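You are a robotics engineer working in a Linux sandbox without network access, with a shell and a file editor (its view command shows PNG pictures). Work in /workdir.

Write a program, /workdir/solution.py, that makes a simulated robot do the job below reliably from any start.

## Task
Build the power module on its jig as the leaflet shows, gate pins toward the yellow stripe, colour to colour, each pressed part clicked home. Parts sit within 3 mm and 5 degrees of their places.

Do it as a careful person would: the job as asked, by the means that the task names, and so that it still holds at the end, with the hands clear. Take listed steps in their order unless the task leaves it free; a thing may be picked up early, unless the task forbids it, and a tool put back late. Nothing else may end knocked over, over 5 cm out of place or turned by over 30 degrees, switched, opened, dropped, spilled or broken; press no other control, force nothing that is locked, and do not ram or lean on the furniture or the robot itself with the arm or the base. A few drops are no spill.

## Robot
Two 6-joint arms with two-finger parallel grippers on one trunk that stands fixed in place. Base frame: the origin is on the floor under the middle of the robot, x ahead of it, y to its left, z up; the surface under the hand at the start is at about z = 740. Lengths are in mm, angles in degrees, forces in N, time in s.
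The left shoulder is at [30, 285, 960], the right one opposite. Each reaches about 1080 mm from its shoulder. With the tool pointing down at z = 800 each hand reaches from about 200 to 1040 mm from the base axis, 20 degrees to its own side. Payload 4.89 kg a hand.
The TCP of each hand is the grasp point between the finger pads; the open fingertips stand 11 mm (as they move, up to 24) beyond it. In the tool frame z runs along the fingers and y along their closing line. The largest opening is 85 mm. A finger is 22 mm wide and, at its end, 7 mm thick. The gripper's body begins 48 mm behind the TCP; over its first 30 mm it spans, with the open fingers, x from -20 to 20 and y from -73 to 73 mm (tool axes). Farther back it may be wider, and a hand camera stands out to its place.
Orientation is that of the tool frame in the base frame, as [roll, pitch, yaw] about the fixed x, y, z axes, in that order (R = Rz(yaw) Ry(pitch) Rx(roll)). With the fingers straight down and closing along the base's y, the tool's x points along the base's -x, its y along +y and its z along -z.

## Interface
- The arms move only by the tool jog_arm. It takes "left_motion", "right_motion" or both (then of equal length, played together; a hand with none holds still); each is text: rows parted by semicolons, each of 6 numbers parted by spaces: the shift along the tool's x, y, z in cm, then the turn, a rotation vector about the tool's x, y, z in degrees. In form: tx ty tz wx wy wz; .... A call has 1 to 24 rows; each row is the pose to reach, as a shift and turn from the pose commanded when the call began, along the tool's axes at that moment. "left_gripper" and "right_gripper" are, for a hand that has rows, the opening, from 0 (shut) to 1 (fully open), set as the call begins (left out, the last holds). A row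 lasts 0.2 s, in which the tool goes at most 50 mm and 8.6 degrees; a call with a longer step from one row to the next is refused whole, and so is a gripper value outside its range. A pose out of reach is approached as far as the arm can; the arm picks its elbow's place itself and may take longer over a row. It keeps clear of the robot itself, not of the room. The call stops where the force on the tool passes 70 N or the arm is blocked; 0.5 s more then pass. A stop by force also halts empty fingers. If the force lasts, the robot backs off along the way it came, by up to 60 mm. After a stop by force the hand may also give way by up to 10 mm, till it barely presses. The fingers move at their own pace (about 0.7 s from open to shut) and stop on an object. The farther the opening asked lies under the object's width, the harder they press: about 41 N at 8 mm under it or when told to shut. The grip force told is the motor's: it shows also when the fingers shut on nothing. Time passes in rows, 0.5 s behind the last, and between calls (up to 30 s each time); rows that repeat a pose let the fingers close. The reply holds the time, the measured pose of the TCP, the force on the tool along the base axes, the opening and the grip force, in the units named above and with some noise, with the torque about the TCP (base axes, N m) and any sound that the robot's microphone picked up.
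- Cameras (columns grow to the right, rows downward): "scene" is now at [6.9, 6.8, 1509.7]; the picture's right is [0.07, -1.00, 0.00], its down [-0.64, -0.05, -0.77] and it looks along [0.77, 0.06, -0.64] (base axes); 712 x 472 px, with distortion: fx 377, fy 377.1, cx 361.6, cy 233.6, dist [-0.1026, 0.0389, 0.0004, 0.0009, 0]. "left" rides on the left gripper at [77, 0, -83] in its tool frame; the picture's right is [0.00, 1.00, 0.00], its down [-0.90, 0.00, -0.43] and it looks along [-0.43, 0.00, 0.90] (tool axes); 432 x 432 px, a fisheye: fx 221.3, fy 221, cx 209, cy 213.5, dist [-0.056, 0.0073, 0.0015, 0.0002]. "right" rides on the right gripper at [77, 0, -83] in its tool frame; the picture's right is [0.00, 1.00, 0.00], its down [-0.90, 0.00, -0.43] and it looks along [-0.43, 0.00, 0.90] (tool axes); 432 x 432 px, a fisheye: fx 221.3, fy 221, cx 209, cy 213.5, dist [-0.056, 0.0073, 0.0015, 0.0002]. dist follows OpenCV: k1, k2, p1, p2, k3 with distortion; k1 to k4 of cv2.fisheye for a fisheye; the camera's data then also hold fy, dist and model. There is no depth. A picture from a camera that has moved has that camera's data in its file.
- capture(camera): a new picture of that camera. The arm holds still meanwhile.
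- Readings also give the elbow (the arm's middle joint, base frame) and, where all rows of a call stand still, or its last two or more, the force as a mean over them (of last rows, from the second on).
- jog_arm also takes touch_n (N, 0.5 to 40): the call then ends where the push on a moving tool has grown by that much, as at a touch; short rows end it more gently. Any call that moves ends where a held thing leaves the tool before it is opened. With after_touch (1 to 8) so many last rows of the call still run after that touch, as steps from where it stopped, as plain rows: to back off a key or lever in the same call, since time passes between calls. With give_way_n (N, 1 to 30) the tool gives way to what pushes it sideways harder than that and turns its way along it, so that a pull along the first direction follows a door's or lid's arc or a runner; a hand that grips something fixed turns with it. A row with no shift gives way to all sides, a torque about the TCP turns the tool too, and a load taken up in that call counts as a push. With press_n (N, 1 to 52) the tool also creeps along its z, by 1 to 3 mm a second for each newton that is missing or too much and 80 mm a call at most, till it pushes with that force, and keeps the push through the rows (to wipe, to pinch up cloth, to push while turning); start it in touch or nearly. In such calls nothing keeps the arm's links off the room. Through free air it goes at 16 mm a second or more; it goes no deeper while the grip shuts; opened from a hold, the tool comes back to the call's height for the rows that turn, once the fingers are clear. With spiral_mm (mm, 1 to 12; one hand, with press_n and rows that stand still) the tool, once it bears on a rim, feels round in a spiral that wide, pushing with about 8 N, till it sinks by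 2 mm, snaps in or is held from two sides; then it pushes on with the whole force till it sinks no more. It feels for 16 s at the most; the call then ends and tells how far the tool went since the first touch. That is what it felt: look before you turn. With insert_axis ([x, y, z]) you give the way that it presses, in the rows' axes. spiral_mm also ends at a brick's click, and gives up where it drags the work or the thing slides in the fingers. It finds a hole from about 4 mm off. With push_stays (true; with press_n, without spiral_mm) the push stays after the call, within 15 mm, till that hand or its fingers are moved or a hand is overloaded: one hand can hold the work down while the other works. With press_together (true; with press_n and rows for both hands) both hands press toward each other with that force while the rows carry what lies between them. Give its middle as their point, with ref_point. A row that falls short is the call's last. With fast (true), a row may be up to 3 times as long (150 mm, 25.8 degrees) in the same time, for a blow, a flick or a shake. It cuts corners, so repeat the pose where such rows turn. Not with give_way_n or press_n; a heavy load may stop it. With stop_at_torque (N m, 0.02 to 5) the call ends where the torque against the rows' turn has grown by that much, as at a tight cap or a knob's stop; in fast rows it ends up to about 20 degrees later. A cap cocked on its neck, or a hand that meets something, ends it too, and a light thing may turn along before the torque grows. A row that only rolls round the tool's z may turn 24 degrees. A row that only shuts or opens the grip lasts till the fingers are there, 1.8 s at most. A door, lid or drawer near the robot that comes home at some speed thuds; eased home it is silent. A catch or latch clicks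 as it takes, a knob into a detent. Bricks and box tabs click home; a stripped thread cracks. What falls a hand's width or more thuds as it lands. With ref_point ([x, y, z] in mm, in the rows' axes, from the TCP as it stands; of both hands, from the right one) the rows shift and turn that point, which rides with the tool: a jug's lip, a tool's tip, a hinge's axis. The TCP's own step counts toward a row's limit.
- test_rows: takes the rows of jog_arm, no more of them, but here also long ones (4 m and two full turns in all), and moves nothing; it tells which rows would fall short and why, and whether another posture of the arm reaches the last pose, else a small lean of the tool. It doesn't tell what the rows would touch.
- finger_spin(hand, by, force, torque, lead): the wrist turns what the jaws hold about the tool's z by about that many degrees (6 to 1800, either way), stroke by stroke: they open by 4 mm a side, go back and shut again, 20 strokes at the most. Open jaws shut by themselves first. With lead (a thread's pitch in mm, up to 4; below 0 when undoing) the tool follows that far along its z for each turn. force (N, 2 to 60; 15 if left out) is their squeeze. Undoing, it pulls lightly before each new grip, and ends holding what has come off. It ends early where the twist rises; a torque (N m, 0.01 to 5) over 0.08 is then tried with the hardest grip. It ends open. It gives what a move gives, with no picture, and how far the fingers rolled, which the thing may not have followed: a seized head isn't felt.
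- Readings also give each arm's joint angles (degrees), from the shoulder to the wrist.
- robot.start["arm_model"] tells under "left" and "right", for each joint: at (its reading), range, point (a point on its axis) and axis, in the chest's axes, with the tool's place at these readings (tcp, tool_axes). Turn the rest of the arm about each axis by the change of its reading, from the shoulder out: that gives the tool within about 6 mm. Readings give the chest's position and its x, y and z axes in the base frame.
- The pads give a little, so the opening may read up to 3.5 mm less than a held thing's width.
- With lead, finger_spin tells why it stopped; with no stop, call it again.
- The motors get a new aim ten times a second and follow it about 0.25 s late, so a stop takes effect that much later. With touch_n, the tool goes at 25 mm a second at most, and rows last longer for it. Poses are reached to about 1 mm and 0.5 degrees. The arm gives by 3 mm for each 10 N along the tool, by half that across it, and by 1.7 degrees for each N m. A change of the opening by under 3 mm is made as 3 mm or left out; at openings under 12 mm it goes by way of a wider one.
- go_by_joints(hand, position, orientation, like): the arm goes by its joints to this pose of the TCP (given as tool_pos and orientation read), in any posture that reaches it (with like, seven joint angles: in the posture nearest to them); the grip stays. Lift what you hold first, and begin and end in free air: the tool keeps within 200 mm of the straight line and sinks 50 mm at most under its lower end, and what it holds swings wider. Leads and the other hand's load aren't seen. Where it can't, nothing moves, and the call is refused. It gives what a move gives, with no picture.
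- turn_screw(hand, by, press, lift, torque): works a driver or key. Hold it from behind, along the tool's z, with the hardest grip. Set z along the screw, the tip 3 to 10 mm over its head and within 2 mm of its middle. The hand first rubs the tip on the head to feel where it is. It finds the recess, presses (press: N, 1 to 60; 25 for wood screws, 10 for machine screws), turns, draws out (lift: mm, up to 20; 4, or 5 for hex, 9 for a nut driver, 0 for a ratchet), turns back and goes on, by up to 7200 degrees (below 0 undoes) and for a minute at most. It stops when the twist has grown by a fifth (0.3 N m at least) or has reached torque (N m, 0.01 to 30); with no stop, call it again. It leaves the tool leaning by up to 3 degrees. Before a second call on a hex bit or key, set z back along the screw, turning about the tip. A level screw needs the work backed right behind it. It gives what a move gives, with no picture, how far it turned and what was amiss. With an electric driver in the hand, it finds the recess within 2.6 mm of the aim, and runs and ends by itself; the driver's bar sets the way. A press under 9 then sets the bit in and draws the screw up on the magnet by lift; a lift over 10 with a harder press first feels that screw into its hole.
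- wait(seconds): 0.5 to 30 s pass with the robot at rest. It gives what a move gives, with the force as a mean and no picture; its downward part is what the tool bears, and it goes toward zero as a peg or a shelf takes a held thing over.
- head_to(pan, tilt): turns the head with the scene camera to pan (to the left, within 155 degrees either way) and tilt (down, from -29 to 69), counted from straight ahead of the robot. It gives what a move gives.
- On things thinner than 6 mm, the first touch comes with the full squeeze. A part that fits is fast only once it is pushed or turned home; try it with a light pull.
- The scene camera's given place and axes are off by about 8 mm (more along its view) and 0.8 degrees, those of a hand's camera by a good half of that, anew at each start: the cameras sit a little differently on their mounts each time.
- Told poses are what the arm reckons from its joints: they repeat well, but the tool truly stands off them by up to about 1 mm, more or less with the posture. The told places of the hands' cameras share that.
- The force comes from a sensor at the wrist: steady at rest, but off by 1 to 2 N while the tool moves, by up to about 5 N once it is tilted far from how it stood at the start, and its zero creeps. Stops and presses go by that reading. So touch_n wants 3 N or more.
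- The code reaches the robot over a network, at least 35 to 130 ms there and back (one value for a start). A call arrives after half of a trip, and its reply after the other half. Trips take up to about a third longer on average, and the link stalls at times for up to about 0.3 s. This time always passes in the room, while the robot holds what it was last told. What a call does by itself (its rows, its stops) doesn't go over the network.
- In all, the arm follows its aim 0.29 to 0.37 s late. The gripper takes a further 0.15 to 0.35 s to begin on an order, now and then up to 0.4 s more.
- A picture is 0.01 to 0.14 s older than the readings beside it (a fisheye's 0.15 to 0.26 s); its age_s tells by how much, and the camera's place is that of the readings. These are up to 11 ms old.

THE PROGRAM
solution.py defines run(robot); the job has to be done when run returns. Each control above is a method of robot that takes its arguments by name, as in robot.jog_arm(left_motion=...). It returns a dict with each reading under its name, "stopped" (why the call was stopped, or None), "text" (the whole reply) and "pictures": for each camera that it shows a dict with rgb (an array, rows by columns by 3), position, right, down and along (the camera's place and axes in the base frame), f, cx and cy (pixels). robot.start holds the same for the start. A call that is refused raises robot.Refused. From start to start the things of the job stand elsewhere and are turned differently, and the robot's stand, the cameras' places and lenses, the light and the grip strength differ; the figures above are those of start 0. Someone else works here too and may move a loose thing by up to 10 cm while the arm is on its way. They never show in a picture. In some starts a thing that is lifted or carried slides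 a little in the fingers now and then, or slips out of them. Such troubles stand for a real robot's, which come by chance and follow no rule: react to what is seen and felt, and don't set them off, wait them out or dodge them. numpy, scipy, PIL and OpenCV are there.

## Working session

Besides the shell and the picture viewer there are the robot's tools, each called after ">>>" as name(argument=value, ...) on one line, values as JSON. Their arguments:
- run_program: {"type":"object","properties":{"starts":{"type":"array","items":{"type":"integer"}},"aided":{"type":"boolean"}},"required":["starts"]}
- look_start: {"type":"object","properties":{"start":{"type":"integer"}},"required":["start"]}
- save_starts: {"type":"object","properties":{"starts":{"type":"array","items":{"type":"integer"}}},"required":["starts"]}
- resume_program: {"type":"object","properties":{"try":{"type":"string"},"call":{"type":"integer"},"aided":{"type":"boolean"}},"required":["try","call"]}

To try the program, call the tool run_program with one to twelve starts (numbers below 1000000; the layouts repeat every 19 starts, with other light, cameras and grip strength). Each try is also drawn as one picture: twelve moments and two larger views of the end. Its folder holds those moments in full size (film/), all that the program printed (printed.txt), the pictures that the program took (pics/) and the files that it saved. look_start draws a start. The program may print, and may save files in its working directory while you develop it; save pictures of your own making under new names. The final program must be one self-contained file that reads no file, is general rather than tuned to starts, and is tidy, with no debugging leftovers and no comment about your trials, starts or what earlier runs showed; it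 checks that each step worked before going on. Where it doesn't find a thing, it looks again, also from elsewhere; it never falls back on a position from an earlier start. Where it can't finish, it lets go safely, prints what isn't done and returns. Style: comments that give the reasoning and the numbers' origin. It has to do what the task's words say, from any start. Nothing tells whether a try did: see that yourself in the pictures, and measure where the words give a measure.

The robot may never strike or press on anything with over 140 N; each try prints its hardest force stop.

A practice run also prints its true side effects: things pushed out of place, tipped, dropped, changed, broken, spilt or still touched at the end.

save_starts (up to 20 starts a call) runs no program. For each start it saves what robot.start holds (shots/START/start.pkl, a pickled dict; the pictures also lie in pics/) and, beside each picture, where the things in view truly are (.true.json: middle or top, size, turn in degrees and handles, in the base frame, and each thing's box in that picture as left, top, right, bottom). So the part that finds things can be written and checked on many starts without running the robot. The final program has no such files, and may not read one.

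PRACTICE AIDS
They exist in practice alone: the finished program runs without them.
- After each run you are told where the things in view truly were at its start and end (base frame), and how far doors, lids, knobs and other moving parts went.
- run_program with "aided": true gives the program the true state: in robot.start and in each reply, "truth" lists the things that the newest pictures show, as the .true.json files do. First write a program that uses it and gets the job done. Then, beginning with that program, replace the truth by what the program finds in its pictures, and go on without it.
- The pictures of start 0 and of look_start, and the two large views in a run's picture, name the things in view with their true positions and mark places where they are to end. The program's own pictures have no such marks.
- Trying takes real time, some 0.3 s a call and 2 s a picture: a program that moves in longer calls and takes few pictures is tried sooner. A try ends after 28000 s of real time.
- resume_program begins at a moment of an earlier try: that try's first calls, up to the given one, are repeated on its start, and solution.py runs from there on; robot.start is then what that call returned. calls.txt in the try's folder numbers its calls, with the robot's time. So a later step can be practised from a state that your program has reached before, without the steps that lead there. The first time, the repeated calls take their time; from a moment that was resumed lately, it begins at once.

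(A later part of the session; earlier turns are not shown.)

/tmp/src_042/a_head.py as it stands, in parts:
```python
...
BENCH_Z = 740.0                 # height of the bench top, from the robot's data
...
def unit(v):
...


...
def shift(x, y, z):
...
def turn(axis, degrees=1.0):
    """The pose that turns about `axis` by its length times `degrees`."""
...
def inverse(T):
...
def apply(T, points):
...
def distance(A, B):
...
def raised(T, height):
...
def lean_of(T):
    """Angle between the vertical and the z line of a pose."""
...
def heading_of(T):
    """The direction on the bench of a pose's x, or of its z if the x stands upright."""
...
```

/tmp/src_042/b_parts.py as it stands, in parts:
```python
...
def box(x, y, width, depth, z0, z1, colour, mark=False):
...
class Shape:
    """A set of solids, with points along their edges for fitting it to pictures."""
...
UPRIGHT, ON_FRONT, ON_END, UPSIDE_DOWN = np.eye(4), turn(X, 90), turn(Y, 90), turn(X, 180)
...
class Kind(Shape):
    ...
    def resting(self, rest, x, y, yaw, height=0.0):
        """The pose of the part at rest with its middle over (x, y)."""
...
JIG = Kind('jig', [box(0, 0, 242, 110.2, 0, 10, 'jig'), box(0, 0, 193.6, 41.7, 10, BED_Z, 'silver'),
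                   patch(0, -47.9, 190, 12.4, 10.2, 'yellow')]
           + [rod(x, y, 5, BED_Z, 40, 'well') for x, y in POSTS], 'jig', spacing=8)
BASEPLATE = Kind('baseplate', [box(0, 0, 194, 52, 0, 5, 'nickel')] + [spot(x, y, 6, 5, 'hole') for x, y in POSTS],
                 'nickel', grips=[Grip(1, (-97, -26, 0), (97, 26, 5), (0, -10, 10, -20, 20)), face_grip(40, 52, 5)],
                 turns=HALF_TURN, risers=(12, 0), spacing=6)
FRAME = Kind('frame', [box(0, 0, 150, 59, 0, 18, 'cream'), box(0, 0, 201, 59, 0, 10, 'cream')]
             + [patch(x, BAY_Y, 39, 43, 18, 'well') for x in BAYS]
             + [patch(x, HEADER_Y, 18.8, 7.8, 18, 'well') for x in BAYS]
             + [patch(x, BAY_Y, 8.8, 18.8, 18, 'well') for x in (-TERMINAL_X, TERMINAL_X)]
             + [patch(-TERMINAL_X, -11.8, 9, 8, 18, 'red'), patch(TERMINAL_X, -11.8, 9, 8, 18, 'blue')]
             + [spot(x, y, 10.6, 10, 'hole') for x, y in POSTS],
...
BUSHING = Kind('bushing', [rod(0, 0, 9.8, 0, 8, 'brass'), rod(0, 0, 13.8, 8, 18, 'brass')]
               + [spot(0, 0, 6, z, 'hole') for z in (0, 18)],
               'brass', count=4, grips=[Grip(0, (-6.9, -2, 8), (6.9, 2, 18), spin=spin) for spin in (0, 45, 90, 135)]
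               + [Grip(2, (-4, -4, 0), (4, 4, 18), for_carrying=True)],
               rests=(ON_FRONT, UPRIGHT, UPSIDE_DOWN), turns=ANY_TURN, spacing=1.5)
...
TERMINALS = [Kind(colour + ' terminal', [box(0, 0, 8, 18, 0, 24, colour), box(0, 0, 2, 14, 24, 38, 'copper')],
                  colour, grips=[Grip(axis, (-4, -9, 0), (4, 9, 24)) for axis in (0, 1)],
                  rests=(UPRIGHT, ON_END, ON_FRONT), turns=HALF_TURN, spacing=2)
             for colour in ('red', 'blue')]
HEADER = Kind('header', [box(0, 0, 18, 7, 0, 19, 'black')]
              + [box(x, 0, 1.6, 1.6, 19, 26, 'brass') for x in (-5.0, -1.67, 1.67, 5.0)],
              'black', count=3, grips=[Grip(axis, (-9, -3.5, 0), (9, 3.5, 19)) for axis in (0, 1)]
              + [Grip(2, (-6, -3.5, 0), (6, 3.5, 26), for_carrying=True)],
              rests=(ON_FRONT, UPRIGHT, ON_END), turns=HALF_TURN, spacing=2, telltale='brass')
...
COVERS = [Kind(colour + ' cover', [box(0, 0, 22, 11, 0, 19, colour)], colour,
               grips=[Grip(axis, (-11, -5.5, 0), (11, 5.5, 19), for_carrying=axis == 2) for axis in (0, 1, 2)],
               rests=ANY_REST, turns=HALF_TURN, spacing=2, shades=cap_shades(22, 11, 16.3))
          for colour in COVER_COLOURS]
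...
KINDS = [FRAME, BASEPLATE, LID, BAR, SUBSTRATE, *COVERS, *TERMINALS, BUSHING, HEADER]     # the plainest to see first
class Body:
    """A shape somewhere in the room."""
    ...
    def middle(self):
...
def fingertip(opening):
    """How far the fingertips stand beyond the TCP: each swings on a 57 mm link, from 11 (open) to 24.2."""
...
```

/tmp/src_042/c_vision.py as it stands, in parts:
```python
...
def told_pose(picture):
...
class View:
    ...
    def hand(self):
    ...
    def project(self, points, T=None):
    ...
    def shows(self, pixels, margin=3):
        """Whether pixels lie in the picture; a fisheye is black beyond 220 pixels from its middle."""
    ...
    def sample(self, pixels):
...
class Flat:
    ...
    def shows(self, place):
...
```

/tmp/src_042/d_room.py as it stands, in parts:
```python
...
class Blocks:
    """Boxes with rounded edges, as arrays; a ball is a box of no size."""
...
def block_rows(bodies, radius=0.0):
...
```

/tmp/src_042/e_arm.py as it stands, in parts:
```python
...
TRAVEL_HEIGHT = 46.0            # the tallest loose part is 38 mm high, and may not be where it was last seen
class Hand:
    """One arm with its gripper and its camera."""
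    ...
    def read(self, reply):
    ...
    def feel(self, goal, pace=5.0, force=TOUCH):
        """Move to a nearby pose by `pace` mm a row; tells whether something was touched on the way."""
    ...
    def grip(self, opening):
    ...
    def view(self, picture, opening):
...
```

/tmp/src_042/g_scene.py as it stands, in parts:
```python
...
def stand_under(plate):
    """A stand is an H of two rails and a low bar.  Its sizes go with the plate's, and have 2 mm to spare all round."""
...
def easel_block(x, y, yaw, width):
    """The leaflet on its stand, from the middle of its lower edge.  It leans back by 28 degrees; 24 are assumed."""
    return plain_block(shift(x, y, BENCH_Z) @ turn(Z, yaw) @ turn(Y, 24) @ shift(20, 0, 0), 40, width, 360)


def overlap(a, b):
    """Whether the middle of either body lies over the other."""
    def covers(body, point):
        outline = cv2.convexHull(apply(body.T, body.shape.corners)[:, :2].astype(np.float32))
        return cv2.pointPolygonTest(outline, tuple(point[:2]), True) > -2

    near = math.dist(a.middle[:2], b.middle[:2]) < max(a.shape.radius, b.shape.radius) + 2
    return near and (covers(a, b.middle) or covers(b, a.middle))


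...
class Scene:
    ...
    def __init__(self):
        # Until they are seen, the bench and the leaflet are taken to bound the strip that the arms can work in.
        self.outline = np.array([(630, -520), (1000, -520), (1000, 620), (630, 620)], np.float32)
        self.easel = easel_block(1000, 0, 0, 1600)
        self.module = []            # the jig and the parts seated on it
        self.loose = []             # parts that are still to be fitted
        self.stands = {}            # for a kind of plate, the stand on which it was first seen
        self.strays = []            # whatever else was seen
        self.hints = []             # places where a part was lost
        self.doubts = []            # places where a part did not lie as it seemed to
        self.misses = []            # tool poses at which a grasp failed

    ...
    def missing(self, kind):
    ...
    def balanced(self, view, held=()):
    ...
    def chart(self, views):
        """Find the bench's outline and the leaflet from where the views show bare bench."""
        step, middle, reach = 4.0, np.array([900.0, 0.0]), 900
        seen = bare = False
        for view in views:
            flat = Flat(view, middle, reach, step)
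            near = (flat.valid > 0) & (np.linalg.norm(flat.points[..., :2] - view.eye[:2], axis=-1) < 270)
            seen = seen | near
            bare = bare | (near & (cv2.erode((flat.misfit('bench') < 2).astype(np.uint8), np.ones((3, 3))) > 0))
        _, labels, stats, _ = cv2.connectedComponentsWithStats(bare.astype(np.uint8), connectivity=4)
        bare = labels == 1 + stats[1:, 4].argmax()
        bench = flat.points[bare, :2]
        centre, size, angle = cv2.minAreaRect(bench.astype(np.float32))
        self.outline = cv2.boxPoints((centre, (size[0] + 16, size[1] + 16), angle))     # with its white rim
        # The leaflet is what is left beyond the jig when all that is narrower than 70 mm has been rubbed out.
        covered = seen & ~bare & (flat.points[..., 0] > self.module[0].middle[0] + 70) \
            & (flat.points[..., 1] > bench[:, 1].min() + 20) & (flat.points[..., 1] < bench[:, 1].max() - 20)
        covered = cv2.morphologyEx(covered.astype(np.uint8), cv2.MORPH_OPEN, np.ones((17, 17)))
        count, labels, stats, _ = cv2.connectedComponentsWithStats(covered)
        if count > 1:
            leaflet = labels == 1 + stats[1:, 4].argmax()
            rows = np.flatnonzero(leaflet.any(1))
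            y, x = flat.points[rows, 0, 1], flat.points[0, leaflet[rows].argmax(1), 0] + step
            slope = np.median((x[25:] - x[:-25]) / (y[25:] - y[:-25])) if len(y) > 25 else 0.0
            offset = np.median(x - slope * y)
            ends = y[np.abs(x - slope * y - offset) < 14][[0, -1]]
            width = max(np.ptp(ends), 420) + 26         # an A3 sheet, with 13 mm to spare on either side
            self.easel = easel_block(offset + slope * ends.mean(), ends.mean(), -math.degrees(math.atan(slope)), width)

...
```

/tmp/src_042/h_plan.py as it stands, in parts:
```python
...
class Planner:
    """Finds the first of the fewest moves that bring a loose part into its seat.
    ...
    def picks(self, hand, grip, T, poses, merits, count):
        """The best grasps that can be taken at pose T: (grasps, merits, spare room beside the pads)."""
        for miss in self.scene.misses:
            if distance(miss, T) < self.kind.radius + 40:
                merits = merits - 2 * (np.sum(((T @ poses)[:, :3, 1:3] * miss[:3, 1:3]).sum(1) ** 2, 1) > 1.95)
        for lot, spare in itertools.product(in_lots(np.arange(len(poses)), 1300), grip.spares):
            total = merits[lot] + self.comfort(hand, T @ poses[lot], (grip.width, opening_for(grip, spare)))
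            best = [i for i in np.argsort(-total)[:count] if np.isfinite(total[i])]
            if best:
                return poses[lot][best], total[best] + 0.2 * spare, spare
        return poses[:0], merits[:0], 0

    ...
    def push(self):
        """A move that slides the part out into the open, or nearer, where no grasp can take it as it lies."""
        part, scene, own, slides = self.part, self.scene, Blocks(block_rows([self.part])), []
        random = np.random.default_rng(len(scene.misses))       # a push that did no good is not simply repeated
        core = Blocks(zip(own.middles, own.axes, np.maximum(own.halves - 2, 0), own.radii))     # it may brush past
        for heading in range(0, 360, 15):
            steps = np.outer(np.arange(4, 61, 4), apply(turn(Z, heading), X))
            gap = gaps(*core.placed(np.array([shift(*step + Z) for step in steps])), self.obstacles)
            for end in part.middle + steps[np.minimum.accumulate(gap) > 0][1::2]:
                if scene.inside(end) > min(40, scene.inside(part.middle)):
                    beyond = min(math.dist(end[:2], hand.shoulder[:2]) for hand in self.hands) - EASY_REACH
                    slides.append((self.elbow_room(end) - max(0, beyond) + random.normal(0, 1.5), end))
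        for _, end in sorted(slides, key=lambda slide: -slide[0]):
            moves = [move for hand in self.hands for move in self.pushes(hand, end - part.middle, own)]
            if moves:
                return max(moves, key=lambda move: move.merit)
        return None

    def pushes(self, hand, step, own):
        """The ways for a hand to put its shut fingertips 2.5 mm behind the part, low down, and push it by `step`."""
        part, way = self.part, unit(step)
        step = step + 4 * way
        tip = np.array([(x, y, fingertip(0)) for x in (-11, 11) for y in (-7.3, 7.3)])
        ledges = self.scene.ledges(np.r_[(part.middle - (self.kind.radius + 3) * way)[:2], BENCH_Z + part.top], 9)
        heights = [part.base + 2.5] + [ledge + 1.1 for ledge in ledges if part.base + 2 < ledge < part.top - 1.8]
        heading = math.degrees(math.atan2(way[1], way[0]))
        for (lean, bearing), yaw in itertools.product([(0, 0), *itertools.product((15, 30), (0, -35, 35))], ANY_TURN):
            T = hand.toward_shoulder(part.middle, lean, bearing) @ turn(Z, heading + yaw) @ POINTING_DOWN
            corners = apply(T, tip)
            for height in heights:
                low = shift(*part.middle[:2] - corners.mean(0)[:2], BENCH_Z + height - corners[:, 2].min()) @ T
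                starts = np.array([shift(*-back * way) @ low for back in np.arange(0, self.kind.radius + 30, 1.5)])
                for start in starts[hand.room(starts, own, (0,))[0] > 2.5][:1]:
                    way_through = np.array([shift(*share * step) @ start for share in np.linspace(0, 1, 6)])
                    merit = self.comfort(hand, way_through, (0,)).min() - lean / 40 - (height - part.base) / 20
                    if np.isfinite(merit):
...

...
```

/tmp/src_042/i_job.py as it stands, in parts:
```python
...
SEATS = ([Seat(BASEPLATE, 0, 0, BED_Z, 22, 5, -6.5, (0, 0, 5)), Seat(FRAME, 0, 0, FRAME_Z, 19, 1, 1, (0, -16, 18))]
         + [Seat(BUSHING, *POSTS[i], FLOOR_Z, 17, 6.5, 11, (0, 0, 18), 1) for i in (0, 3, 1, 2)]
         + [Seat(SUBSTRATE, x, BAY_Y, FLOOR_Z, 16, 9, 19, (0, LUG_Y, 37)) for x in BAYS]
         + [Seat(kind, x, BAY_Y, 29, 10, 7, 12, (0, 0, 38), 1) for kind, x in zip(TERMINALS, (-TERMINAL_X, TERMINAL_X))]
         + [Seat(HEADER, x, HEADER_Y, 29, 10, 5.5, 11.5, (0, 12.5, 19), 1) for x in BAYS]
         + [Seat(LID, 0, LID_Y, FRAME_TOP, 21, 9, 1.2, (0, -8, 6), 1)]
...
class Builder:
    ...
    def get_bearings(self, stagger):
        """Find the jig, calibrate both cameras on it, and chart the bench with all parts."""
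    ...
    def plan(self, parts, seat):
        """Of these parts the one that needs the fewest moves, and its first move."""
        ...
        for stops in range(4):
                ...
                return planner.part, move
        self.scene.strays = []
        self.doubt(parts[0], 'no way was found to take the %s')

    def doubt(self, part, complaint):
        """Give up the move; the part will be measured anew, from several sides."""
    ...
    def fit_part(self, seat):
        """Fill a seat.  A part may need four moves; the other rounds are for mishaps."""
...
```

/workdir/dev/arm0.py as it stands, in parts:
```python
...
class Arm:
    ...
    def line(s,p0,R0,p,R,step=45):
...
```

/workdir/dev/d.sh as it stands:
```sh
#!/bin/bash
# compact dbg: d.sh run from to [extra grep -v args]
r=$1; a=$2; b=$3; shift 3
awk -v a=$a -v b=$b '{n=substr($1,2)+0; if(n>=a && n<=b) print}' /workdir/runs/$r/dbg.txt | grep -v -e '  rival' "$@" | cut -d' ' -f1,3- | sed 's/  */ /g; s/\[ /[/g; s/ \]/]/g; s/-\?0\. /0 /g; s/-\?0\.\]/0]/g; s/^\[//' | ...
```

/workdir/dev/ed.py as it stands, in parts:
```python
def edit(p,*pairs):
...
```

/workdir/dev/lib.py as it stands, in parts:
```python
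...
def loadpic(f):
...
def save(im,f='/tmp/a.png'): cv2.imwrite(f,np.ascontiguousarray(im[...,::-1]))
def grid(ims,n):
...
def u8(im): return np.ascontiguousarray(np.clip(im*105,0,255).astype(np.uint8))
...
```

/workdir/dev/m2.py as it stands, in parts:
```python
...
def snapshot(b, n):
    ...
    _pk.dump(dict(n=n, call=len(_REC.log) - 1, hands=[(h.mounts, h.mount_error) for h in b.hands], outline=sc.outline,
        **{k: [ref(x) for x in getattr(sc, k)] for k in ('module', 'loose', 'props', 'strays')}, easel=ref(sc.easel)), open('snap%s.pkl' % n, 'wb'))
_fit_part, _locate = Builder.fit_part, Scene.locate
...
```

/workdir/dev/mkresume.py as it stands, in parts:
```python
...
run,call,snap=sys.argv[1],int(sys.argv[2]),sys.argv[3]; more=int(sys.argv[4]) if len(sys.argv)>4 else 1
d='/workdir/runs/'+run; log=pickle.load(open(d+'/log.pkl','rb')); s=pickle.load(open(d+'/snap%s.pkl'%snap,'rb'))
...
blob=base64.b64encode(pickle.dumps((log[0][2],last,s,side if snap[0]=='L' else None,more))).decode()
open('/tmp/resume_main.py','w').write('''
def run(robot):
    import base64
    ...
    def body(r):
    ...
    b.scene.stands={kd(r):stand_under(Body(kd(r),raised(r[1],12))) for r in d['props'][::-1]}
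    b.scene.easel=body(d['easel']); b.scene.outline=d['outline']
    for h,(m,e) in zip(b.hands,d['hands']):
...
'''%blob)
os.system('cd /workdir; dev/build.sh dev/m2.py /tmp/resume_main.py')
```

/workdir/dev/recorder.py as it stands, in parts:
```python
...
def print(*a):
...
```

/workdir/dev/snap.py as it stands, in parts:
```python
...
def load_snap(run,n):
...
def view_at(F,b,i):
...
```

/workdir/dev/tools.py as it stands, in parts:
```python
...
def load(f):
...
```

View /tmp/a.png

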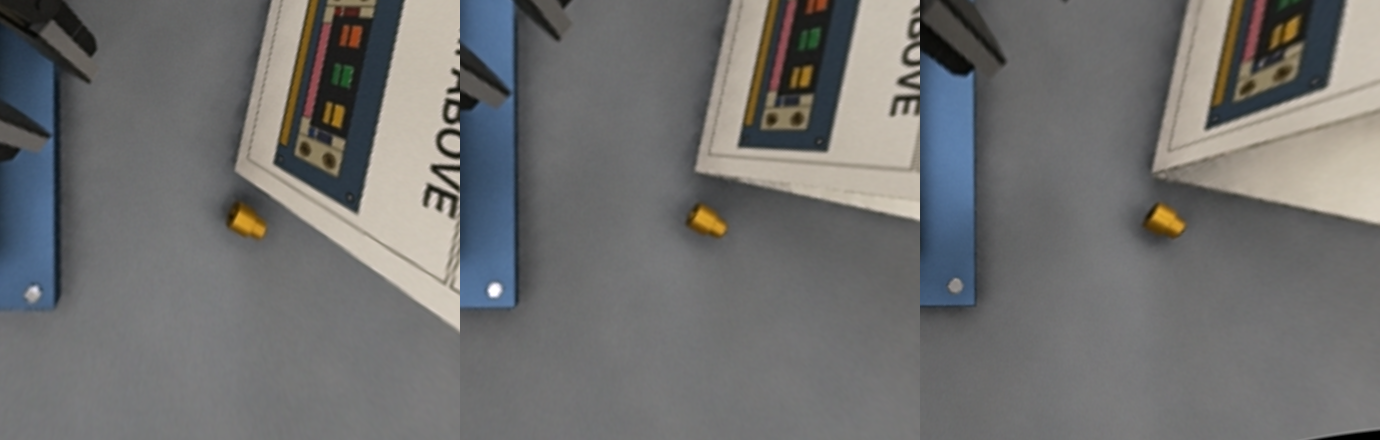

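```bash
cd /workdir; cat > /tmp/far2.py <<'P'
exec(open('/workdir/dev/snap.py').read())
F,b=load_snap('037_start103',5); sc=b.scene
for kind,rest,n in ((BUSHING,ON_FRONT,5),(HEADER,ON_FRONT,11),(COVERS[0],ON_FRONT,15),(TERMINALS[0],ON_END,9)):
  part=[x for x in sc.loose if x.shape is kind][0]; T0=part.T
  for x,y in ((980,-40),(1020,-40),(1060,-40),(1100,-40),(1023,20),(990,80),(1010,100),(1030,200)):
    out=''
    for yaw in range(0,180,15):
        part.T=kind.resting(rest,x,y,yaw)
        try: p,m=b.plan([part],SEATS[n]); out+='g' if m.grip else str(int(lean_of(p.T@m.grasp)//10+.01))
        except Setback: out+='.'
    print(kind.name,x,y,out,flush=True)
  part.T=T0
P
time python /tmp/far2.py | paste - - - - | sed 's/\t[a-z ]*/ | /g'
```

```text
bushing 980 -40 gggggggggggg | 1020 -40 ggggg2gggggg | 1060 -40 ............ | 1100 -40 ............
bushing 1023 20 ............ | 990 80 gggggggggggg | 1010 100 gggggggggggg | 1030 200 gggggggggggg
header 980 -40 gggggggggggg | 1020 -40 ggggggggggg2 | 1060 -40 .......gg... | 1100 -40 ............
header 1023 20 ..g.....gg.. | 990 80 gggggggggggg | 1010 100 gggggggggggg | 1030 200 gggggggggggg
orange cover 980 -40 gggggggggggg | 1020 -40 gggggggggggg | 1060 -40 .gg....gg... | 1100 -40 ............
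orange cover 1023 20 .ggg....gg.. | 990 80 gggggggggggg | 1010 100 gggggggggggg | 1030 200 gggggggggggg
red terminal 980 -40 gggggg23gggg | 1020 -40 ggggg3333332 | 1060 -40 .ggg........ | 1100 -40 ............
red terminal 1023 20 gggg........ | 990 80 ggggg22ggggg | 1010 100 ggg2333ggggg | 1030 200 ggg23233gggg
real	8m11.032s
user	8m6.207s
sys	0m0.623s
```

```bash
cd /workdir; cat > /tmp/far3.py <<'P'
exec(open('/workdir/dev/snap.py').read())
F,b=load_snap('037_start103',5); sc=b.scene
part=[x for x in sc.loose if x.shape is BUSHING][0]
for low in (420,410,400):
  sc.easel=Body(Shape([box(0,0,40,446,46,360,None),box(0,0,40,low,0,46,None)],1e4),sc.easel.T); out=[]
  for yaw in (230,235,240,245,250):
    part.T=BUSHING.resting(ON_FRONT,1023,20,yaw)
    try: p,m=b.plan([part],SEATS[5]); G=p.T@m.grasp; out.append((yaw,m.hand.side,m.grip and float(m.grip.width),round(lean_of(G)),'%.1f'%m.merit))
    except Setback: out.append('NONE')
  print(low,out)
# where the leaflet's corners truly are against the model, in calibrated sweep views
ims=[]
for run in ['037_start103']+['039_start%d'%s for s in range(111,118)]:
    F,b=load_snap(run,0); sc=b.scene; E=sc.easel.T@shift(-20,0,0)@turn(Y,-24); w=sc.easel.shape.high[1]
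    views=[view_at(F,b,i) for i in [i for i,l in enumerate(F.log) if l[0]=='capture'][:10]]
    for s in (-1,1):
        c=apply(E,np.array([0,s*w,0])); v=min(views,key=lambda v:np.linalg.norm(v.eye-c)+999*(not v.shows(v.project(c),40)))
        x,y=np.meshgrid(np.arange(-45,45,.75),np.arange(-45,45,.75)); P=apply(E,np.stack([x,s*(w+y),0*x+3],-1))
        im=u8(v.sample(v.project(P))); cv2.line(im,(60,0),(60,60),(255,0,0)); cv2.line(im,(60,60),(120,60),(255,0,0)); cv2.line(im,(50,43),(70,43),(0,255,0)); ims.append(im)
save(grid(ims,8))
P
time python /tmp/far3.py
```

```text
420 [(230, 'right', 18.0, 53, '0.9'), (235, 'left', None, 30, '-2.3'), (240, 'left', None, 30, '-2.3'), (245, 'left', None, 30, '-2.3'), (250, 'left', None, 30, '-1.5')]
410 [(230, 'right', 18.0, 53, '0.9'), (235, 'left', None, 30, '-1.8'), (240, 'left', None, 30, '-1.8'), (245, 'left', None, 30, '-1.8'), (250, 'left', None, 30, '-1.9')]
400 [(230, 'left', 13.8, 45, '1.1'), (235, 'left', 13.8, 45, '1.3'), (240, 'left', 13.8, 45, '1.0'), (245, 'left', None, 30, '-1.6'), (250, 'left', None, 30, '-1.6')]
real	0m25.288s
user	0m25.058s
sys	0m0.210s
```

View /tmp/a.png

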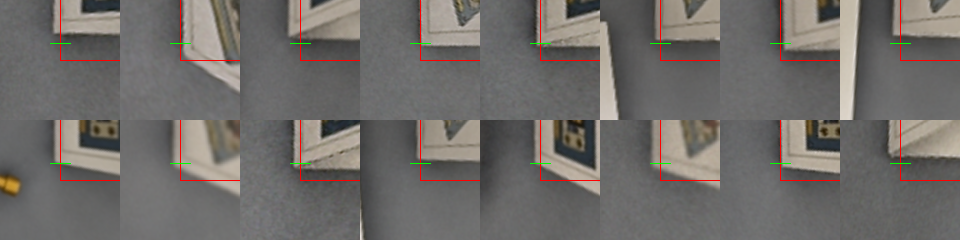

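```bash
cd /workdir; python - <<'P'
exec(open('dev/ed.py').read())
edit('src/g_scene.py',
(('''    """The leaflet on its stand, from''','\n\n\ndef overlap'),
'''    """The leaflet on its stand, from the middle of its lower edge.  It leans back by 28 degrees; 24 are assumed.

    Its ends are known to some 8 mm, so 13 are spared on either side, but for the foot, where the fingers go by feel.
    """
    solids = [box(20, 0, 40, width, 0, TRAVEL_HEIGHT, None), box(20, 0, 40, width + 26, TRAVEL_HEIGHT, 360, None)]
    return Body(Shape(solids, spacing=1e4), shift(x, y, BENCH_Z) @ turn(Z, yaw) @ turn(Y, 24))'''),
('''            width = max(np.ptp(ends), 420) + 26         # an A3 sheet, with 13 mm to spare on either side
''','''            width = max(np.ptp(ends), 420)              # an A3 sheet
'''))
edit('dev/m2.py',("easel=ref(sc.easel))","easel=(tuple(sc.easel.shape.high-(20,0,0)), sc.easel.T@shift(20,0,0)))"))
new="E=d['easel'][1]@shift(-20,0,0); b.scene.easel=easel_block(*E[:2,3],heading_of(E),2*d['easel'][0][1]-26*('8 mm' in easel_block.__doc__));"
edit('dev/snap.py',("b.scene.easel=body(d['easel']);",new))
edit('dev/mkresume.py',("b.scene.easel=body(d['easel']);",new))
P
grep -n plain_block src/*.py | cut -c1-140; cat dev/recorder.py | head -40; sed -n 250,262p runs/042_start122/calls.txt | tr '\n' ';'
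```

```text
src/g_scene.py:7:def plain_block(T, length, width, height):
src/g_scene.py:264:                self.strays.append(plain_block(shift(x, y, BENCH_Z) @ turn(Z, angle), length + 2, width + 2, 38))
import pickle as _pk, traceback as _tb, time as _time
class _Rec:
    def __init__(s, robot):
        s._r, s.start, s.Refused, s.log, s.t = robot, robot.start, robot.Refused, [], 0.0
        s.log.append(('start', {}, s._strip(robot.start)))
    def _strip(s, r):
        r = dict(r); r['pictures'] = {k: {a: b for a, b in p.items() if a != 'rgb'} for k, p in r.get('pictures', {}).items()}
        return r
    def __getattr__(s, name):
        def call(**kw):
            try: r = getattr(s._r, name)(**kw)
            except s._r.Refused as e:
                s.log.append((name, kw, {'refused': str(e)})); raise
            s.log.append((name, kw, s._strip(r))); s.t = r.get('time', s.t)
            if r.get('heard'): dbg('heard', r['heard'])
            return r
        return call
_inner = run
_REC = None
def dbg(*a):
    _DBG.append('[%d %.0fs] ' % (len(_REC.log) - 1, _REC.t) + ' '.join(str(np.round(x, 2)) if isinstance(x, (np.ndarray, float)) else str(x) for x in a))
_DBG = []
_print = print
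def print(*a):
    dbg('PRINT', *a); _print(*a)
def run(robot):
    global _REC
    np.set_printoptions(precision=2, suppress=True, linewidth=200)
    _REC = _Rec(robot); t0 = _time.process_time()
    try: _inner(_REC)
    except Exception: print('CRASH', _tb.format_exc()[-900:])
    finally:
        dbg('cpu', _time.process_time() - t0)
        _pk.dump(_REC.log, open('log.pkl', 'wb')); open('dbg.txt', 'w').write('\n'.join(_DBG) + '\n')
250 512.9 s capture;251 514.8 s jog_arm;252 514.9 s capture;253 530.3 s jog_arm;254 530.3 s capture;255 532.2 s jog_arm;256 532.3 s capture;257 534.2 s jog_arm;258 534.3 s capture;259 549.8 s jog_arm;260 549.9 s capture;261 551.8 s jog_arm;262 551.8 s capture;
```

>>> save_starts(starts=[122])

```text
shots/122: start.pkl, pics/000_scene.true.json, pics/000_right.true.json, pics/000_left.true.json
```

```bash
cd /workdir; cat > /tmp/mk122.py <<'P'
exec(open('/workdir/dev/snap.py').read()); import base64
start=pickle.load(open('shots/122/start.pkl','rb'))
class R: pass
R.start=start
b=Builder(R); files=sorted(glob.glob('runs/042_start122/pics/*.png'))[3:]
def photo(h):
    f=files.pop(0); assert h.side in f,f; p=loadpic(f); h.T=told_pose(p)@inverse(h.mount); return p,20.
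Hand.photograph=photo; Hand.travel=lambda *a,**k:None
b.get_bearings(0); sc=b.scene; print([(h.mount_error[:3,3]) for h in b.hands],sc.module[0].T[:3,3],[k.name for k in KINDS if sc.missing(k)])
J=sc.module[0].T; sc.loose=[x for x in sc.loose if x.shape not in (BASEPLATE,FRAME,BUSHING)]
order=[s for s in SEATS[:6] if math.dist((J@s.offset)[:2,3],(886,11))>5]; print([SEATS.index(s) for s in order])
d=dict(J=J,loose=[(KINDS.index(x.shape),x.T) for x in sc.loose],stands=[(KINDS.index(k),raised(s.T,12)) for k,s in sc.stands.items()],
 easel=(*sc.easel.T[:2,3],heading_of(sc.easel.T),2*sc.easel.shape.high[1]-26),outline=sc.outline,err=[h.mount_error for h in b.hands],done=[SEATS.index(s) for s in order])
print(d['easel'])
st=dict(start); st['pictures']={k:{a:v for a,v in p.items() if a!='rgb'} for k,p in st['pictures'].items()}; st.pop('truth',None)
open('/tmp/resume_main.py','w').write('''
def run(robot):
    import base64
    start,d=_pk.loads(base64.b64decode("%s"))
    robot.start=start; robot.log[0]=('start',{},start); b=Builder(robot); sc=b.scene
    sc.module=[Body(JIG,d['J'])]+[Body(SEATS[i].kind,d['J']@SEATS[i].offset) for i in d['done']]
    sc.loose=[Body(KINDS[k],T) for k,T in d['loose']]; sc.stands={KINDS[k]:stand_under(Body(KINDS[k],T)) for k,T in d['stands']}
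    sc.easel=easel_block(*d['easel']); sc.outline=d['outline']; r=robot.wait(seconds=0.5)
    for h,e in zip(b.hands,d['err']): h.mount_error=e; h.read(r); h.aim=h.T
    sc.hints.append(np.array([900.,10,760]))
    try: b.fit_part([s for i,s in enumerate(SEATS) if i not in d['done']][0]); print('ok')
    except DeadEnd as e: print('dead end',e)
'''%base64.b64encode(pickle.dumps((st,d))).decode())
os.system('cd /workdir; dev/build.sh dev/m2.py /tmp/resume_main.py')
P
python /tmp/mk122.py
```

```text
2223 solution.py
[array([-2.04,  3.  , -2.16]), array([ 4.96, -0.76,  9.79])] [870.03 100.04 740.  ] []
[0, 1, 2, 3, 4]
(np.float64(1062.8), np.float64(246.0), -11.309932474020215, np.float64(420.0))
```

>>> resume_program(try="042_start122", call=258)

```text
start 122: the program ran to its end; ended at 970 s after 163 calls; force stops 0; side effects: none; picture: runs/044_start122/film.png
truly, at the start (base frame, mm): module baseplate middle [915.0, 438.0, 754.0], turned -91.0 degrees; case frame middle [824.0, 410.0, 749.0], turned -93.0 degrees; die substrate middle [716.0, 568.0, 758.0], turned 134.0 degrees; die substrate middle [740.0, 488.0, 758.0], turned -48.0 degrees; die substrate middle [787.0, 219.0, 758.0], turned -7.0 degrees; corner bushing middle [715.0, 264.0, 747.0], turned 164.0 degrees; corner bushing middle [732.0, 138.0, 747.0], turned 166.0 degrees; corner bushing middle [879.0, -49.0, 747.0], turned 142.0 degrees; gate pin header middle [779.0, -110.0, 743.0], turned 92.0 degrees; gate pin header middle [759.0, 15.0, 743.0], turned -60.0 degrees; gate pin header middle [832.0, -142.0, 743.0], turned 61.0 degrees; red supply terminal middle [823.0, -93.0, 759.0], turned -82.0 degrees; blue supply terminal middle [772.0, -162.0, 759.0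], turned -65.0 degrees; module lid middle [907.0, -202.0, 755.0], turned -87.0 degrees; orange lug cover middle [726.0, -157.0, 745.0], turned 49.0 degrees; green lug cover middle [846.0, -247.0, 745.0], turned 159.0 degrees
truly, at the end (base frame, mm): module baseplate middle [870.0, 100.0, 760.0], turned 90.0 degrees; case frame middle [870.0, 99.0, 770.0], turned -90.0 degrees; die substrate middle [716.0, 568.0, 758.0], turned 134.0 degrees; die substrate middle [787.0, 219.0, 758.0], turned -7.0 degrees; corner bushing middle [886.0, 11.0, 772.0], turned 74.0 degrees; corner bushing middle [886.0, 187.0, 772.0], turned -25.0 degrees; corner bushing middle [854.0, 11.0, 772.0], turned -6.0 degrees; corner bushing middle [854.0, 187.0, 772.0], turned 156.0 degrees; gate pin header middle [779.0, -110.0, 743.0], turned 92.0 degrees; gate pin header middle [759.0, 15.0, 743.0], turned -60.0 degrees; gate pin header middle [832.0, -142.0, 743.0], turned 61.0 degrees; red supply terminal middle [823.0, -93.0, 759.0], turned -82.0 degrees; blue supply terminal middle [772.0, -162.0, 759.0], turned -65.0 degrees; module lid middle [907.0, -202.0, 755.0], turned -87.0 degrees; orange lug cover middle [726.0, -157.0, 745.0], turned 49.0 degrees; green lug cover middle [846.0, -247.0, 745.0], turned 159.0 degrees
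the bushing has to be pushed into the open first
the bushing has to be pushed into the open first
the bushing has to be pushed into the open first
the bushing has to be pushed into the open first
the bushing has to be pushed into the open first
the bushing has to be pushed into the open first
the bushing has to be pushed into the open first
the bushing has to be pushed into the open first
the bushing has to be pushed into the open first
the bushing has to be pushed into the open first
ok
```

```bash
cd /workdir; dev/d.sh 044_start122 0 200 -e found -e '  dropped' -e located -e survey -e 'at grasp' -e hover
```

```text
1 ===== 5 bushing
3 plan push left [1022.99 20.47 746.9] [6. -10.39 0] 30.0
5 plan push left [1023.58 20.16 746.9] [6. -10.39 0] 30.0
9 PRINT the bushing has to be pushed into the open first
17 -> 1.32 False [1023.27 19.64 746.9] -114.46
17 plan push left [1023.27 19.64 746.9] [6. -10.39 0] 30.0
22 PRINT the bushing has to be pushed into the open first
30 -> 1.32 False [1023.79 19.75 746.9] -113.41
30 plan push left [1023.79 19.75 746.9] [6. -10.39 0] 30.0
35 PRINT the bushing has to be pushed into the open first
43 -> 1.26 False [1023.77 19.41 746.9] -115.54
43 plan push left [1023.77 19.41 746.9] [6. -10.39 0] 30.0
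48 PRINT the bushing has to be pushed into the open first
56 -> 1.29 False [1024.19 19.2 746.9] -114.33
56 plan push left [1024.19 19.2 746.9] [6. -10.39 0] 30.0
61 PRINT the bushing has to be pushed into the open first
68 -> 1.27 False [1024.36 18.51 746.9] -114.1
68 plan push left [1024.36 18.51 746.9] [6. -10.39 0] 30.0
73 PRINT the bushing has to be pushed into the open first
81 -> 1.24 False [1024.95 18.29 746.9] -111.96
81 plan push left [1024.95 18.29 746.9] [6. -10.39 0] 30.0
86 PRINT the bushing has to be pushed into the open first
94 -> 1.32 False [1025.06 17.88 746.9] -110.43
94 plan push left [1025.06 17.88 746.9] [6. -10.39 0] 30.0
99 PRINT the bushing has to be pushed into the open first
107 -> 1.31 False [1025.3 17.45 746.9] -111.46
107 plan push left [1025.3 17.45 746.9] [6. -10.39 0] 30.0
112 PRINT the bushing has to be pushed into the open first
120 -> 1.32 False [1025.66 16.81 746.9] -111.32
120 plan push left [1025.66 16.81 746.9] [6. -10.39 0] 30.0
125 PRINT the bushing has to be pushed into the open first
132 -> 1.3 False [991.51 -17.22 746.9] -143.57
132 plan bushing stops 1 left w 13.8 lean 52.5 37.5 to [748. -52. 740.05] merit 2.11 20
141 set down -0.17 [0.7 0.6 1.2]
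143 plan bushing stops 0 left w 13.8 lean 7.5 7.5 to [886.12 12.06 763.] merit 1.57 2
145 plan bushing stops 0 left w 13.8 lean 7.5 7.5 to [886.12 12.06 763.] merit 1.57 2
154 module 0.91 [-0.15 -0.44 0] 0.08
156 feel [-0.1 -0.17 1.92] F [0.8 1. 0.7] o 14.1
162 heard snap
162 press 30 True 0.25 [-5.54 3.18 23.15] lean 3 0.82 clicks 1
163 PRINT ok
163 cpu 127.27
```

```bash
cd /workdir; python - <<'P'
import pickle,numpy as np
L=pickle.load(open('runs/044_start122/log.pkl','rb'))
for i in list(range(19,24))+list(range(122,127)):
    n,k,r=L[i]; print(i,n,{a:b for a,b in k.items() if 'motion' not in a},len(k.get('left_motion','').split(';')),r.get('left_tool_pos'),r.get('left_orientation'),r.get('left_force'),r.get('left_opening'),str(r.get('stopped'))[:50])
P
```

```text
19 jog_arm {} 2 [1000.1, 44.9, 815.3] [160.5, 23.4, 115.8] [0.4, 1.1, -0.3] 0.0 None
20 jog_arm {'touch_n': 3.5} 8 [1000.0, 44.7, 781.5] [160.4, 23.4, 115.8] [0.7, 0.5, -1.0] 0.0 None
21 jog_arm {'touch_n': 3.5} 6 [1000.1, 44.8, 770.1] [161.0, 23.2, 116.0] [0.5, 0.9, -0.4] 0.0 None
22 jog_arm {'touch_n': 7.0} 4 [1003.7, 39.7, 771.1] [161.0, 23.3, 115.9] [0.1, 1.0, -0.7] 0.0 stopped in row 4 (left hand): the force on the too
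23 jog_arm {} 2 [1003.7, 39.9, 829.0] [161.0, 23.2, 116.0] [0.4, 1.0, -1.3] 0.0 None
122 jog_arm {} 2 [1002.4, 42.7, 815.7] [-160.6, -23.4, -63.8] [0.6, 1.2, -1.0] 0.0 None
123 jog_arm {'touch_n': 3.5} 8 [1002.6, 42.6, 781.6] [-160.6, -23.4, -63.7] [0.5, 0.8, -0.7] 0.0 None
124 jog_arm {'touch_n': 3.5} 6 [1002.6, 42.7, 770.0] [-160.6, -23.4, -64.2] [0.8, 1.3, -0.6] 0.0 None
125 jog_arm {'touch_n': 7.0} 4 [1007.1, 37.3, 770.5] [-160.6, -23.4, -64.3] [0.7, 1.0, -1.3] 0.0 stopped in row 4 (left hand): the force on the too
126 jog_arm {} 2 [1007.0, 37.3, 830.3] [-160.6, -23.4, -64.2] [0.8, 1.0, -1.3] 0.0 None
```

```bash
cd /workdir; sed -i 's/itertools.product((15, 30), (0, -35, 35))\], ANY_TURN):/itertools.product((15, 30, 45), (0, -35, 35))], ANY_TURN):/' src/h_plan.py; cat > /tmp/far4.py <<'P'
exec(open('/workdir/dev/snap.py').read())
start=pickle.load(open('shots/122/start.pkl','rb'))
class Fake:
    def __init__(s,run): s.d='/workdir/runs/'+run; s.start=start
F,b=load_snap('044_start122','L17'); sc=b.scene
part=Body(BUSHING,BUSHING.resting(ON_FRONT,1023.27,19.64,-114.5)); sc.loose.append(part)
P=Planner(sc,b.hands,part,SEATS[5]); own=Blocks(block_rows([part]))
for h in range(0,360,15):
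    out=[]
    for L in (8,24,48):
        ms=[m for hand in b.hands for m in P.pushes(hand,L*apply(turn(Z,h),X),own)]
        out.append(sorted({(m.hand.side[0],round(lean_of(part.T@m.grasp))) for m in ms}))
    if any(out): print(h,out)
t=time.time(); m=P.push(); print(m.hand.side,(m.target-part.T)[:3,3],(part.T@m.grasp),time.time()-t)
P
python /tmp/far4.py
```

```text
0 [[('l', 30), ('l', 45), ('r', 45)], [('r', 45)], []]
15 [[('l', 30), ('l', 45), ('r', 45)], [('r', 45)], []]
30 [[('l', 30), ('l', 45), ('r', 45)], [('r', 45)], []]
45 [[('l', 30), ('l', 45), ('r', 45)], [('l', 45), ('r', 45)], []]
60 [[('l', 45), ('r', 45)], [('r', 45)], []]
75 [[('l', 45), ('r', 45)], [('l', 45), ('r', 45)], []]
90 [[('l', 45), ('r', 45)], [('l', 45), ('r', 45)], []]
105 [[('l', 45), ('r', 45)], [('l', 45), ('r', 45)], [('l', 45)]]
120 [[('l', 45), ('r', 45)], [('l', 45), ('r', 45)], [('l', 45)]]
135 [[('r', 45)], [('r', 45)], [('r', 45)]]
285 [[('l', 45), ('r', 45)], [('r', 45)], [('l', 45), ('r', 45)]]
300 [[('l', 30), ('l', 45), ('r', 45)], [('l', 45), ('r', 45)], [('l', 45), ('r', 45)]]
315 [[('l', 30), ('l', 45), ('r', 45)], [('l', 45), ('r', 45)], [('r', 45)]]
330 [[('l', 30), ('l', 45), ('r', 45)], [('l', 45), ('r', 45)], []]
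345 [[('l', 30), ('l', 45), ('r', 45)], [('r', 45)], []]
right [-42.43  42.43   0.  ] [[  -0.46   -0.61    0.64 1027.  ]
 [  -0.59    0.75    0.29   -6.46]
 [  -0.66   -0.25   -0.71  768.48]
 [   0.      0.      0.      1.  ]] 0.061760902404785156
```

```bash
cd /workdir; python - <<'P'
exec(open('dev/ed.py').read())
edit('src/h_plan.py',
('''        random = np.random.default_rng(len(scene.misses))       # a push that did no good is not simply repeated
''','''        tips = [apply(miss, fingertip(0) * Z)[:2] - part.middle[:2] for miss in scene.misses]
        tried = [-unit(tip) for tip in tips if np.linalg.norm(tip) < self.kind.radius + 12]     # they did no good
'''),
('''            steps = np.outer(np.arange(4, 61, 4), apply(turn(Z, heading), X))
''','''            way = apply(turn(Z, heading), X)
            steps, repeats = np.outer(np.arange(4, 61, 4), way), sum(way[:2] @ other > 0.85 for other in tried)
'''),
('''- max(0, beyond) + random.normal(0, 1.5), end))''','''- max(0, beyond) - 10 * repeats, end))'''),
('''            corners = apply(T, tip)
            for height in heights:
                low = shift(*part.middle[:2] - corners.mean(0)[:2], BENCH_Z + height - corners[:, 2].min()) @ T
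''','''            if not -0.51 < way @ T[:3, 2] < 0.3:        # fingers that slant along the push wedge the part down
                continue
            corners = apply(T, tip)
            edge = corners[corners[:, 2] < corners[:, 2].min() + 7].mean(0)
            for height in heights:
                low = shift(*part.middle[:2] - edge[:2], BENCH_Z + height - corners[:, 2].min()) @ T
'''))
edit('src/g_scene.py',("# tool poses at which a grasp failed","# tool poses at which a grasp failed or a push began"))
P
python /tmp/far4.py | tail -4; dev/build.sh dev/m2.py /tmp/resume_main.py
```

```text
right [-30.    51.96   0.  ] [[   0.47   -0.6     0.64 1025.04]
 [  -0.88   -0.38    0.29   -6.69]
 [   0.07   -0.7    -0.71  765.27]
 [   0.      0.      0.      1.  ]] 0.17638111114501953
2228 solution.py
```

>>> resume_program(try="042_start122", call=258)

```text
start 122: the program ran to its end; ended at 1095 s after 206 calls; force stops 0; side effects: none; picture: runs/045_start122/film.png
truly, at the start (base frame, mm): module baseplate middle [915.0, 438.0, 754.0], turned -91.0 degrees; case frame middle [824.0, 410.0, 749.0], turned -93.0 degrees; die substrate middle [716.0, 568.0, 758.0], turned 134.0 degrees; die substrate middle [740.0, 488.0, 758.0], turned -48.0 degrees; die substrate middle [787.0, 219.0, 758.0], turned -7.0 degrees; corner bushing middle [715.0, 264.0, 747.0], turned 164.0 degrees; corner bushing middle [732.0, 138.0, 747.0], turned 166.0 degrees; corner bushing middle [879.0, -49.0, 747.0], turned 142.0 degrees; gate pin header middle [779.0, -110.0, 743.0], turned 92.0 degrees; gate pin header middle [759.0, 15.0, 743.0], turned -60.0 degrees; gate pin header middle [832.0, -142.0, 743.0], turned 61.0 degrees; red supply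 terminal middle [823.0, -93.0, 759.0], turned -82.0 degrees; blue supply terminal middle [772.0, -162.0, 759.0], turned -65.0 degrees; module lid middle [907.0, -202.0, 755.0], turned -87.0 degrees; orange lug cover middle [726.0, -157.0, 745.0], turned 49.0 degrees; green lug cover middle [846.0, -247.0, 745.0], turned 159.0 degrees
truly, at the end (base frame, mm): module baseplate middle [870.0, 100.0, 760.0], turned 90.0 degrees; case frame middle [870.0, 99.0, 770.0], turned -90.0 degrees; die substrate middle [716.0, 568.0, 758.0], turned 134.0 degrees; die substrate middle [740.0, 488.0, 758.0], turned -48.0 degrees; die substrate middle [787.0, 219.0, 758.0], turned -7.0 degrees; corner bushing middle [1010.0, 56.0, 747.0], turned -116.0 degrees; corner bushing middle [886.0, 187.0, 772.0], turned -24.0 degrees; corner bushing middle [854.0, 11.0, 772.0], turned -6.0 degrees; corner bushing middle [854.0, 187.0, 772.0], turned 156.0 degrees; gate pin header middle [779.0, -110.0, 743.0], turned 92.0 degrees; gate pin header middle [759.0, 15.0, 743.0], turned -60.0 degrees; gate pin header middle [832.0, -142.0, 743.0], turned 61.0 degrees; red supply terminal middle [823.0, -93.0, 759.0], turned -82.0 degrees; blue supply terminal middle [772.0, -162.0, 759.0], turned -65.0 degrees; module lid middle [907.0, -202.0, 755.0], turned -87.0 degrees; orange lug cover middle [726.0, -157.0, 745.0], turned 49.0 degrees
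the bushing has to be pushed into the open first
the fingers did not get hold of the bushing as they should
the fingers did not get hold of the bushing as they should
the fingers did not get hold of the bushing as they should
the fingers did not get hold of the bushing as they should
the fingers did not get hold of the bushing as they should
the fingers did not get hold of the bushing as they should
the fingers did not get hold of the bushing as they should
the fingers did not get hold of the bushing as they should
the fingers did not get hold of the bushing as they should
the fingers did not get hold of the bushing as they should
the fingers did not get hold of the bushing as they should
the fingers did not get hold of the bushing as they should
the fingers did not get hold of the bushing as they should
the fingers did not get hold of the bushing as they should
the fingers did not get hold of the bushing as they should
dead end the bushing could not be fitted
```

```bash
cd /workdir; dev/d.sh 045_start122 0 75 -e found -e '  dropped' -e located -e survey -e hover -e PRINT -e opening; cat > /tmp/far5.py <<'P'
exec(open('/workdir/dev/snap.py').read())
start=pickle.load(open('shots/122/start.pkl','rb'))
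class Fake:
    def __init__(s,run): s.d='/workdir/runs/'+run; s.start=start
F,b=load_snap('044_start122','L17'); sc=b.scene; ims=[]
E=shift(*sc.easel.T[:3,3])@turn(Z,heading_of(sc.easel.T))
for f in sorted(glob.glob('runs/045_start122/pics/*left.png'))[-3:]:
    v=sc.balanced(b.hands[0].view(loadpic(f),20)); c=v.project(np.array([1012,56,747.])); k=4
    im=u8(cv2.resize(cv2.getRectSubPix(v.image,(90,90),tuple(c)),None,fx=k,fy=k,interpolation=cv2.INTER_CUBIC))
    P=(v.project(apply(sc.easel.T,np.array([[0,-150,0],[0,-210,0],[0,-210,40.]])))-c+45)*k
    cv2.polylines(im,[P.astype(np.int32)],False,(255,0,0)); ims.append(im)
save(grid(ims,3))
P
python /tmp/far5.py
```

```text
1 ===== 5 bushing
3 plan push right [1022.96 20.42 746.9] [-30 51.96 0] 45.0
6 plan push right [1023.28 20.12 746.9] [-30 51.96 0] 45.0
19 -> 1.2 False [1011.1 57.06 746.9] -115.99
19 plan bushing stops 2 left w 13.8 lean 30.0 30.0 to [755.79 84.5 746.9] merit 3.62 167
22 at grasp [-5.45 -0.33 -10.19] [-0.09 0.1 0.01]
32 -> 1.31 False [1010.6 56.59 746.9] -115.61
32 plan bushing stops 2 left w 13.8 lean 30.0 30.0 to [755.79 84.5 746.9] merit 1.66 167
35 at grasp [-5.41 0.38 -9.63] [-0.11 0.1 0.16]
45 -> 1.3 False [1010.77 56.67 746.9] -115.63
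45 plan bushing stops 2 left w 13.8 lean 30.0 30.0 to [755.79 84.5 746.9] merit -0.35 167
48 at grasp [-5.15 -0.44 -9.44] [-0.01 0 -0.2]
58 -> 1.29 False [1010.71 56.96 746.9] -114.06
58 plan bushing stops 2 left w 13.8 lean 30.0 30.0 to [755.79 84.5 746.9] merit -2.32 156
61 at grasp [-4.46 -0.13 -8.34] [-0.18 -0.2 0.04]
71 -> 1.29 False [1010.68 56.92 746.9] -114.88
71 plan bushing stops 2 left w 13.8 lean 30.0 30.0 to [755.79 84.5 746.9] merit -4.33 167
74 at grasp [-4.75 -0.35 -8.28] [0.16 0 -0.07]
```

View /tmp/a.png

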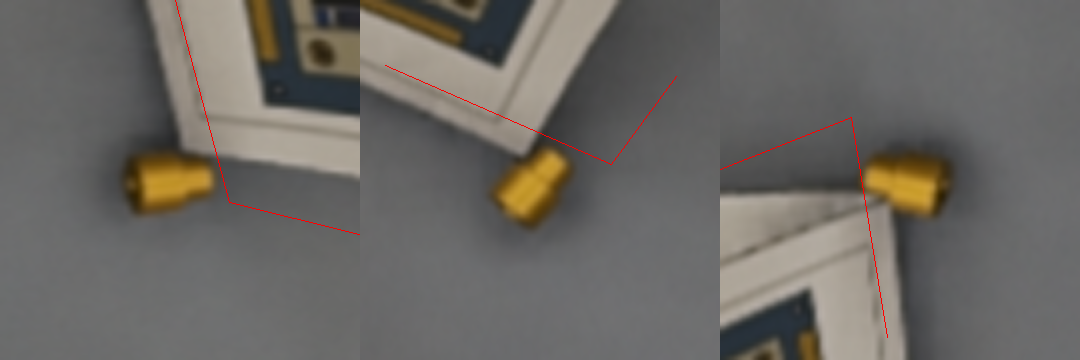

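```bash
cd /workdir; python - <<'P'
exec(open('dev/ed.py').read())
edit('src/h_plan.py',
('''        """The best grasps that can be taken at pose T: (grasps, merits, spare room beside the pads)."""
        for miss in self.scene.misses:
            if distance(miss, T) < self.kind.radius + 40:
                merits = merits - 2 * (np.sum(((T @ poses)[:, :3, 1:3] * miss[:3, 1:3]).sum(1) ** 2, 1) > 1.95)
''','''        """The best grasps that can be taken at pose T: (grasps, merits, spare room beside the pads).

        A grasp that has failed here comes last, and is given up when it has failed twice.
        """
        failures = np.zeros(len(poses))
        for miss in self.scene.misses:
            if distance(miss, T) < self.kind.radius + 40:
                failures += np.sum(((T @ poses)[:, :3, 1:3] * miss[:3, 1:3]).sum(1) ** 2, 1) > 1.95
        poses, merits = poses[failures < 2], (merits - 2 * failures)[failures < 2]
'''))
edit('src/i_job.py',('''        self.scene.strays = []
        self.doubt(parts[0]''','''        self.scene.strays, self.scene.misses = [], []       # they may have ruled out too much
        self.doubt(parts[0]'''))
edit('src/g_scene.py',("leaflet[rows].argmax(1), 0] + step","leaflet[rows].argmax(1), 0]"))
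P
python /tmp/mk122.py
```

```text
2233 solution.py
[array([-2.04,  3.  , -2.16]), array([ 4.96, -0.76,  9.79])] [870.03 100.04 740.  ] []
[0, 1, 2, 3, 4]
(np.float64(1058.8), np.float64(246.0), -11.309932474020215, np.float64(420.0))
```

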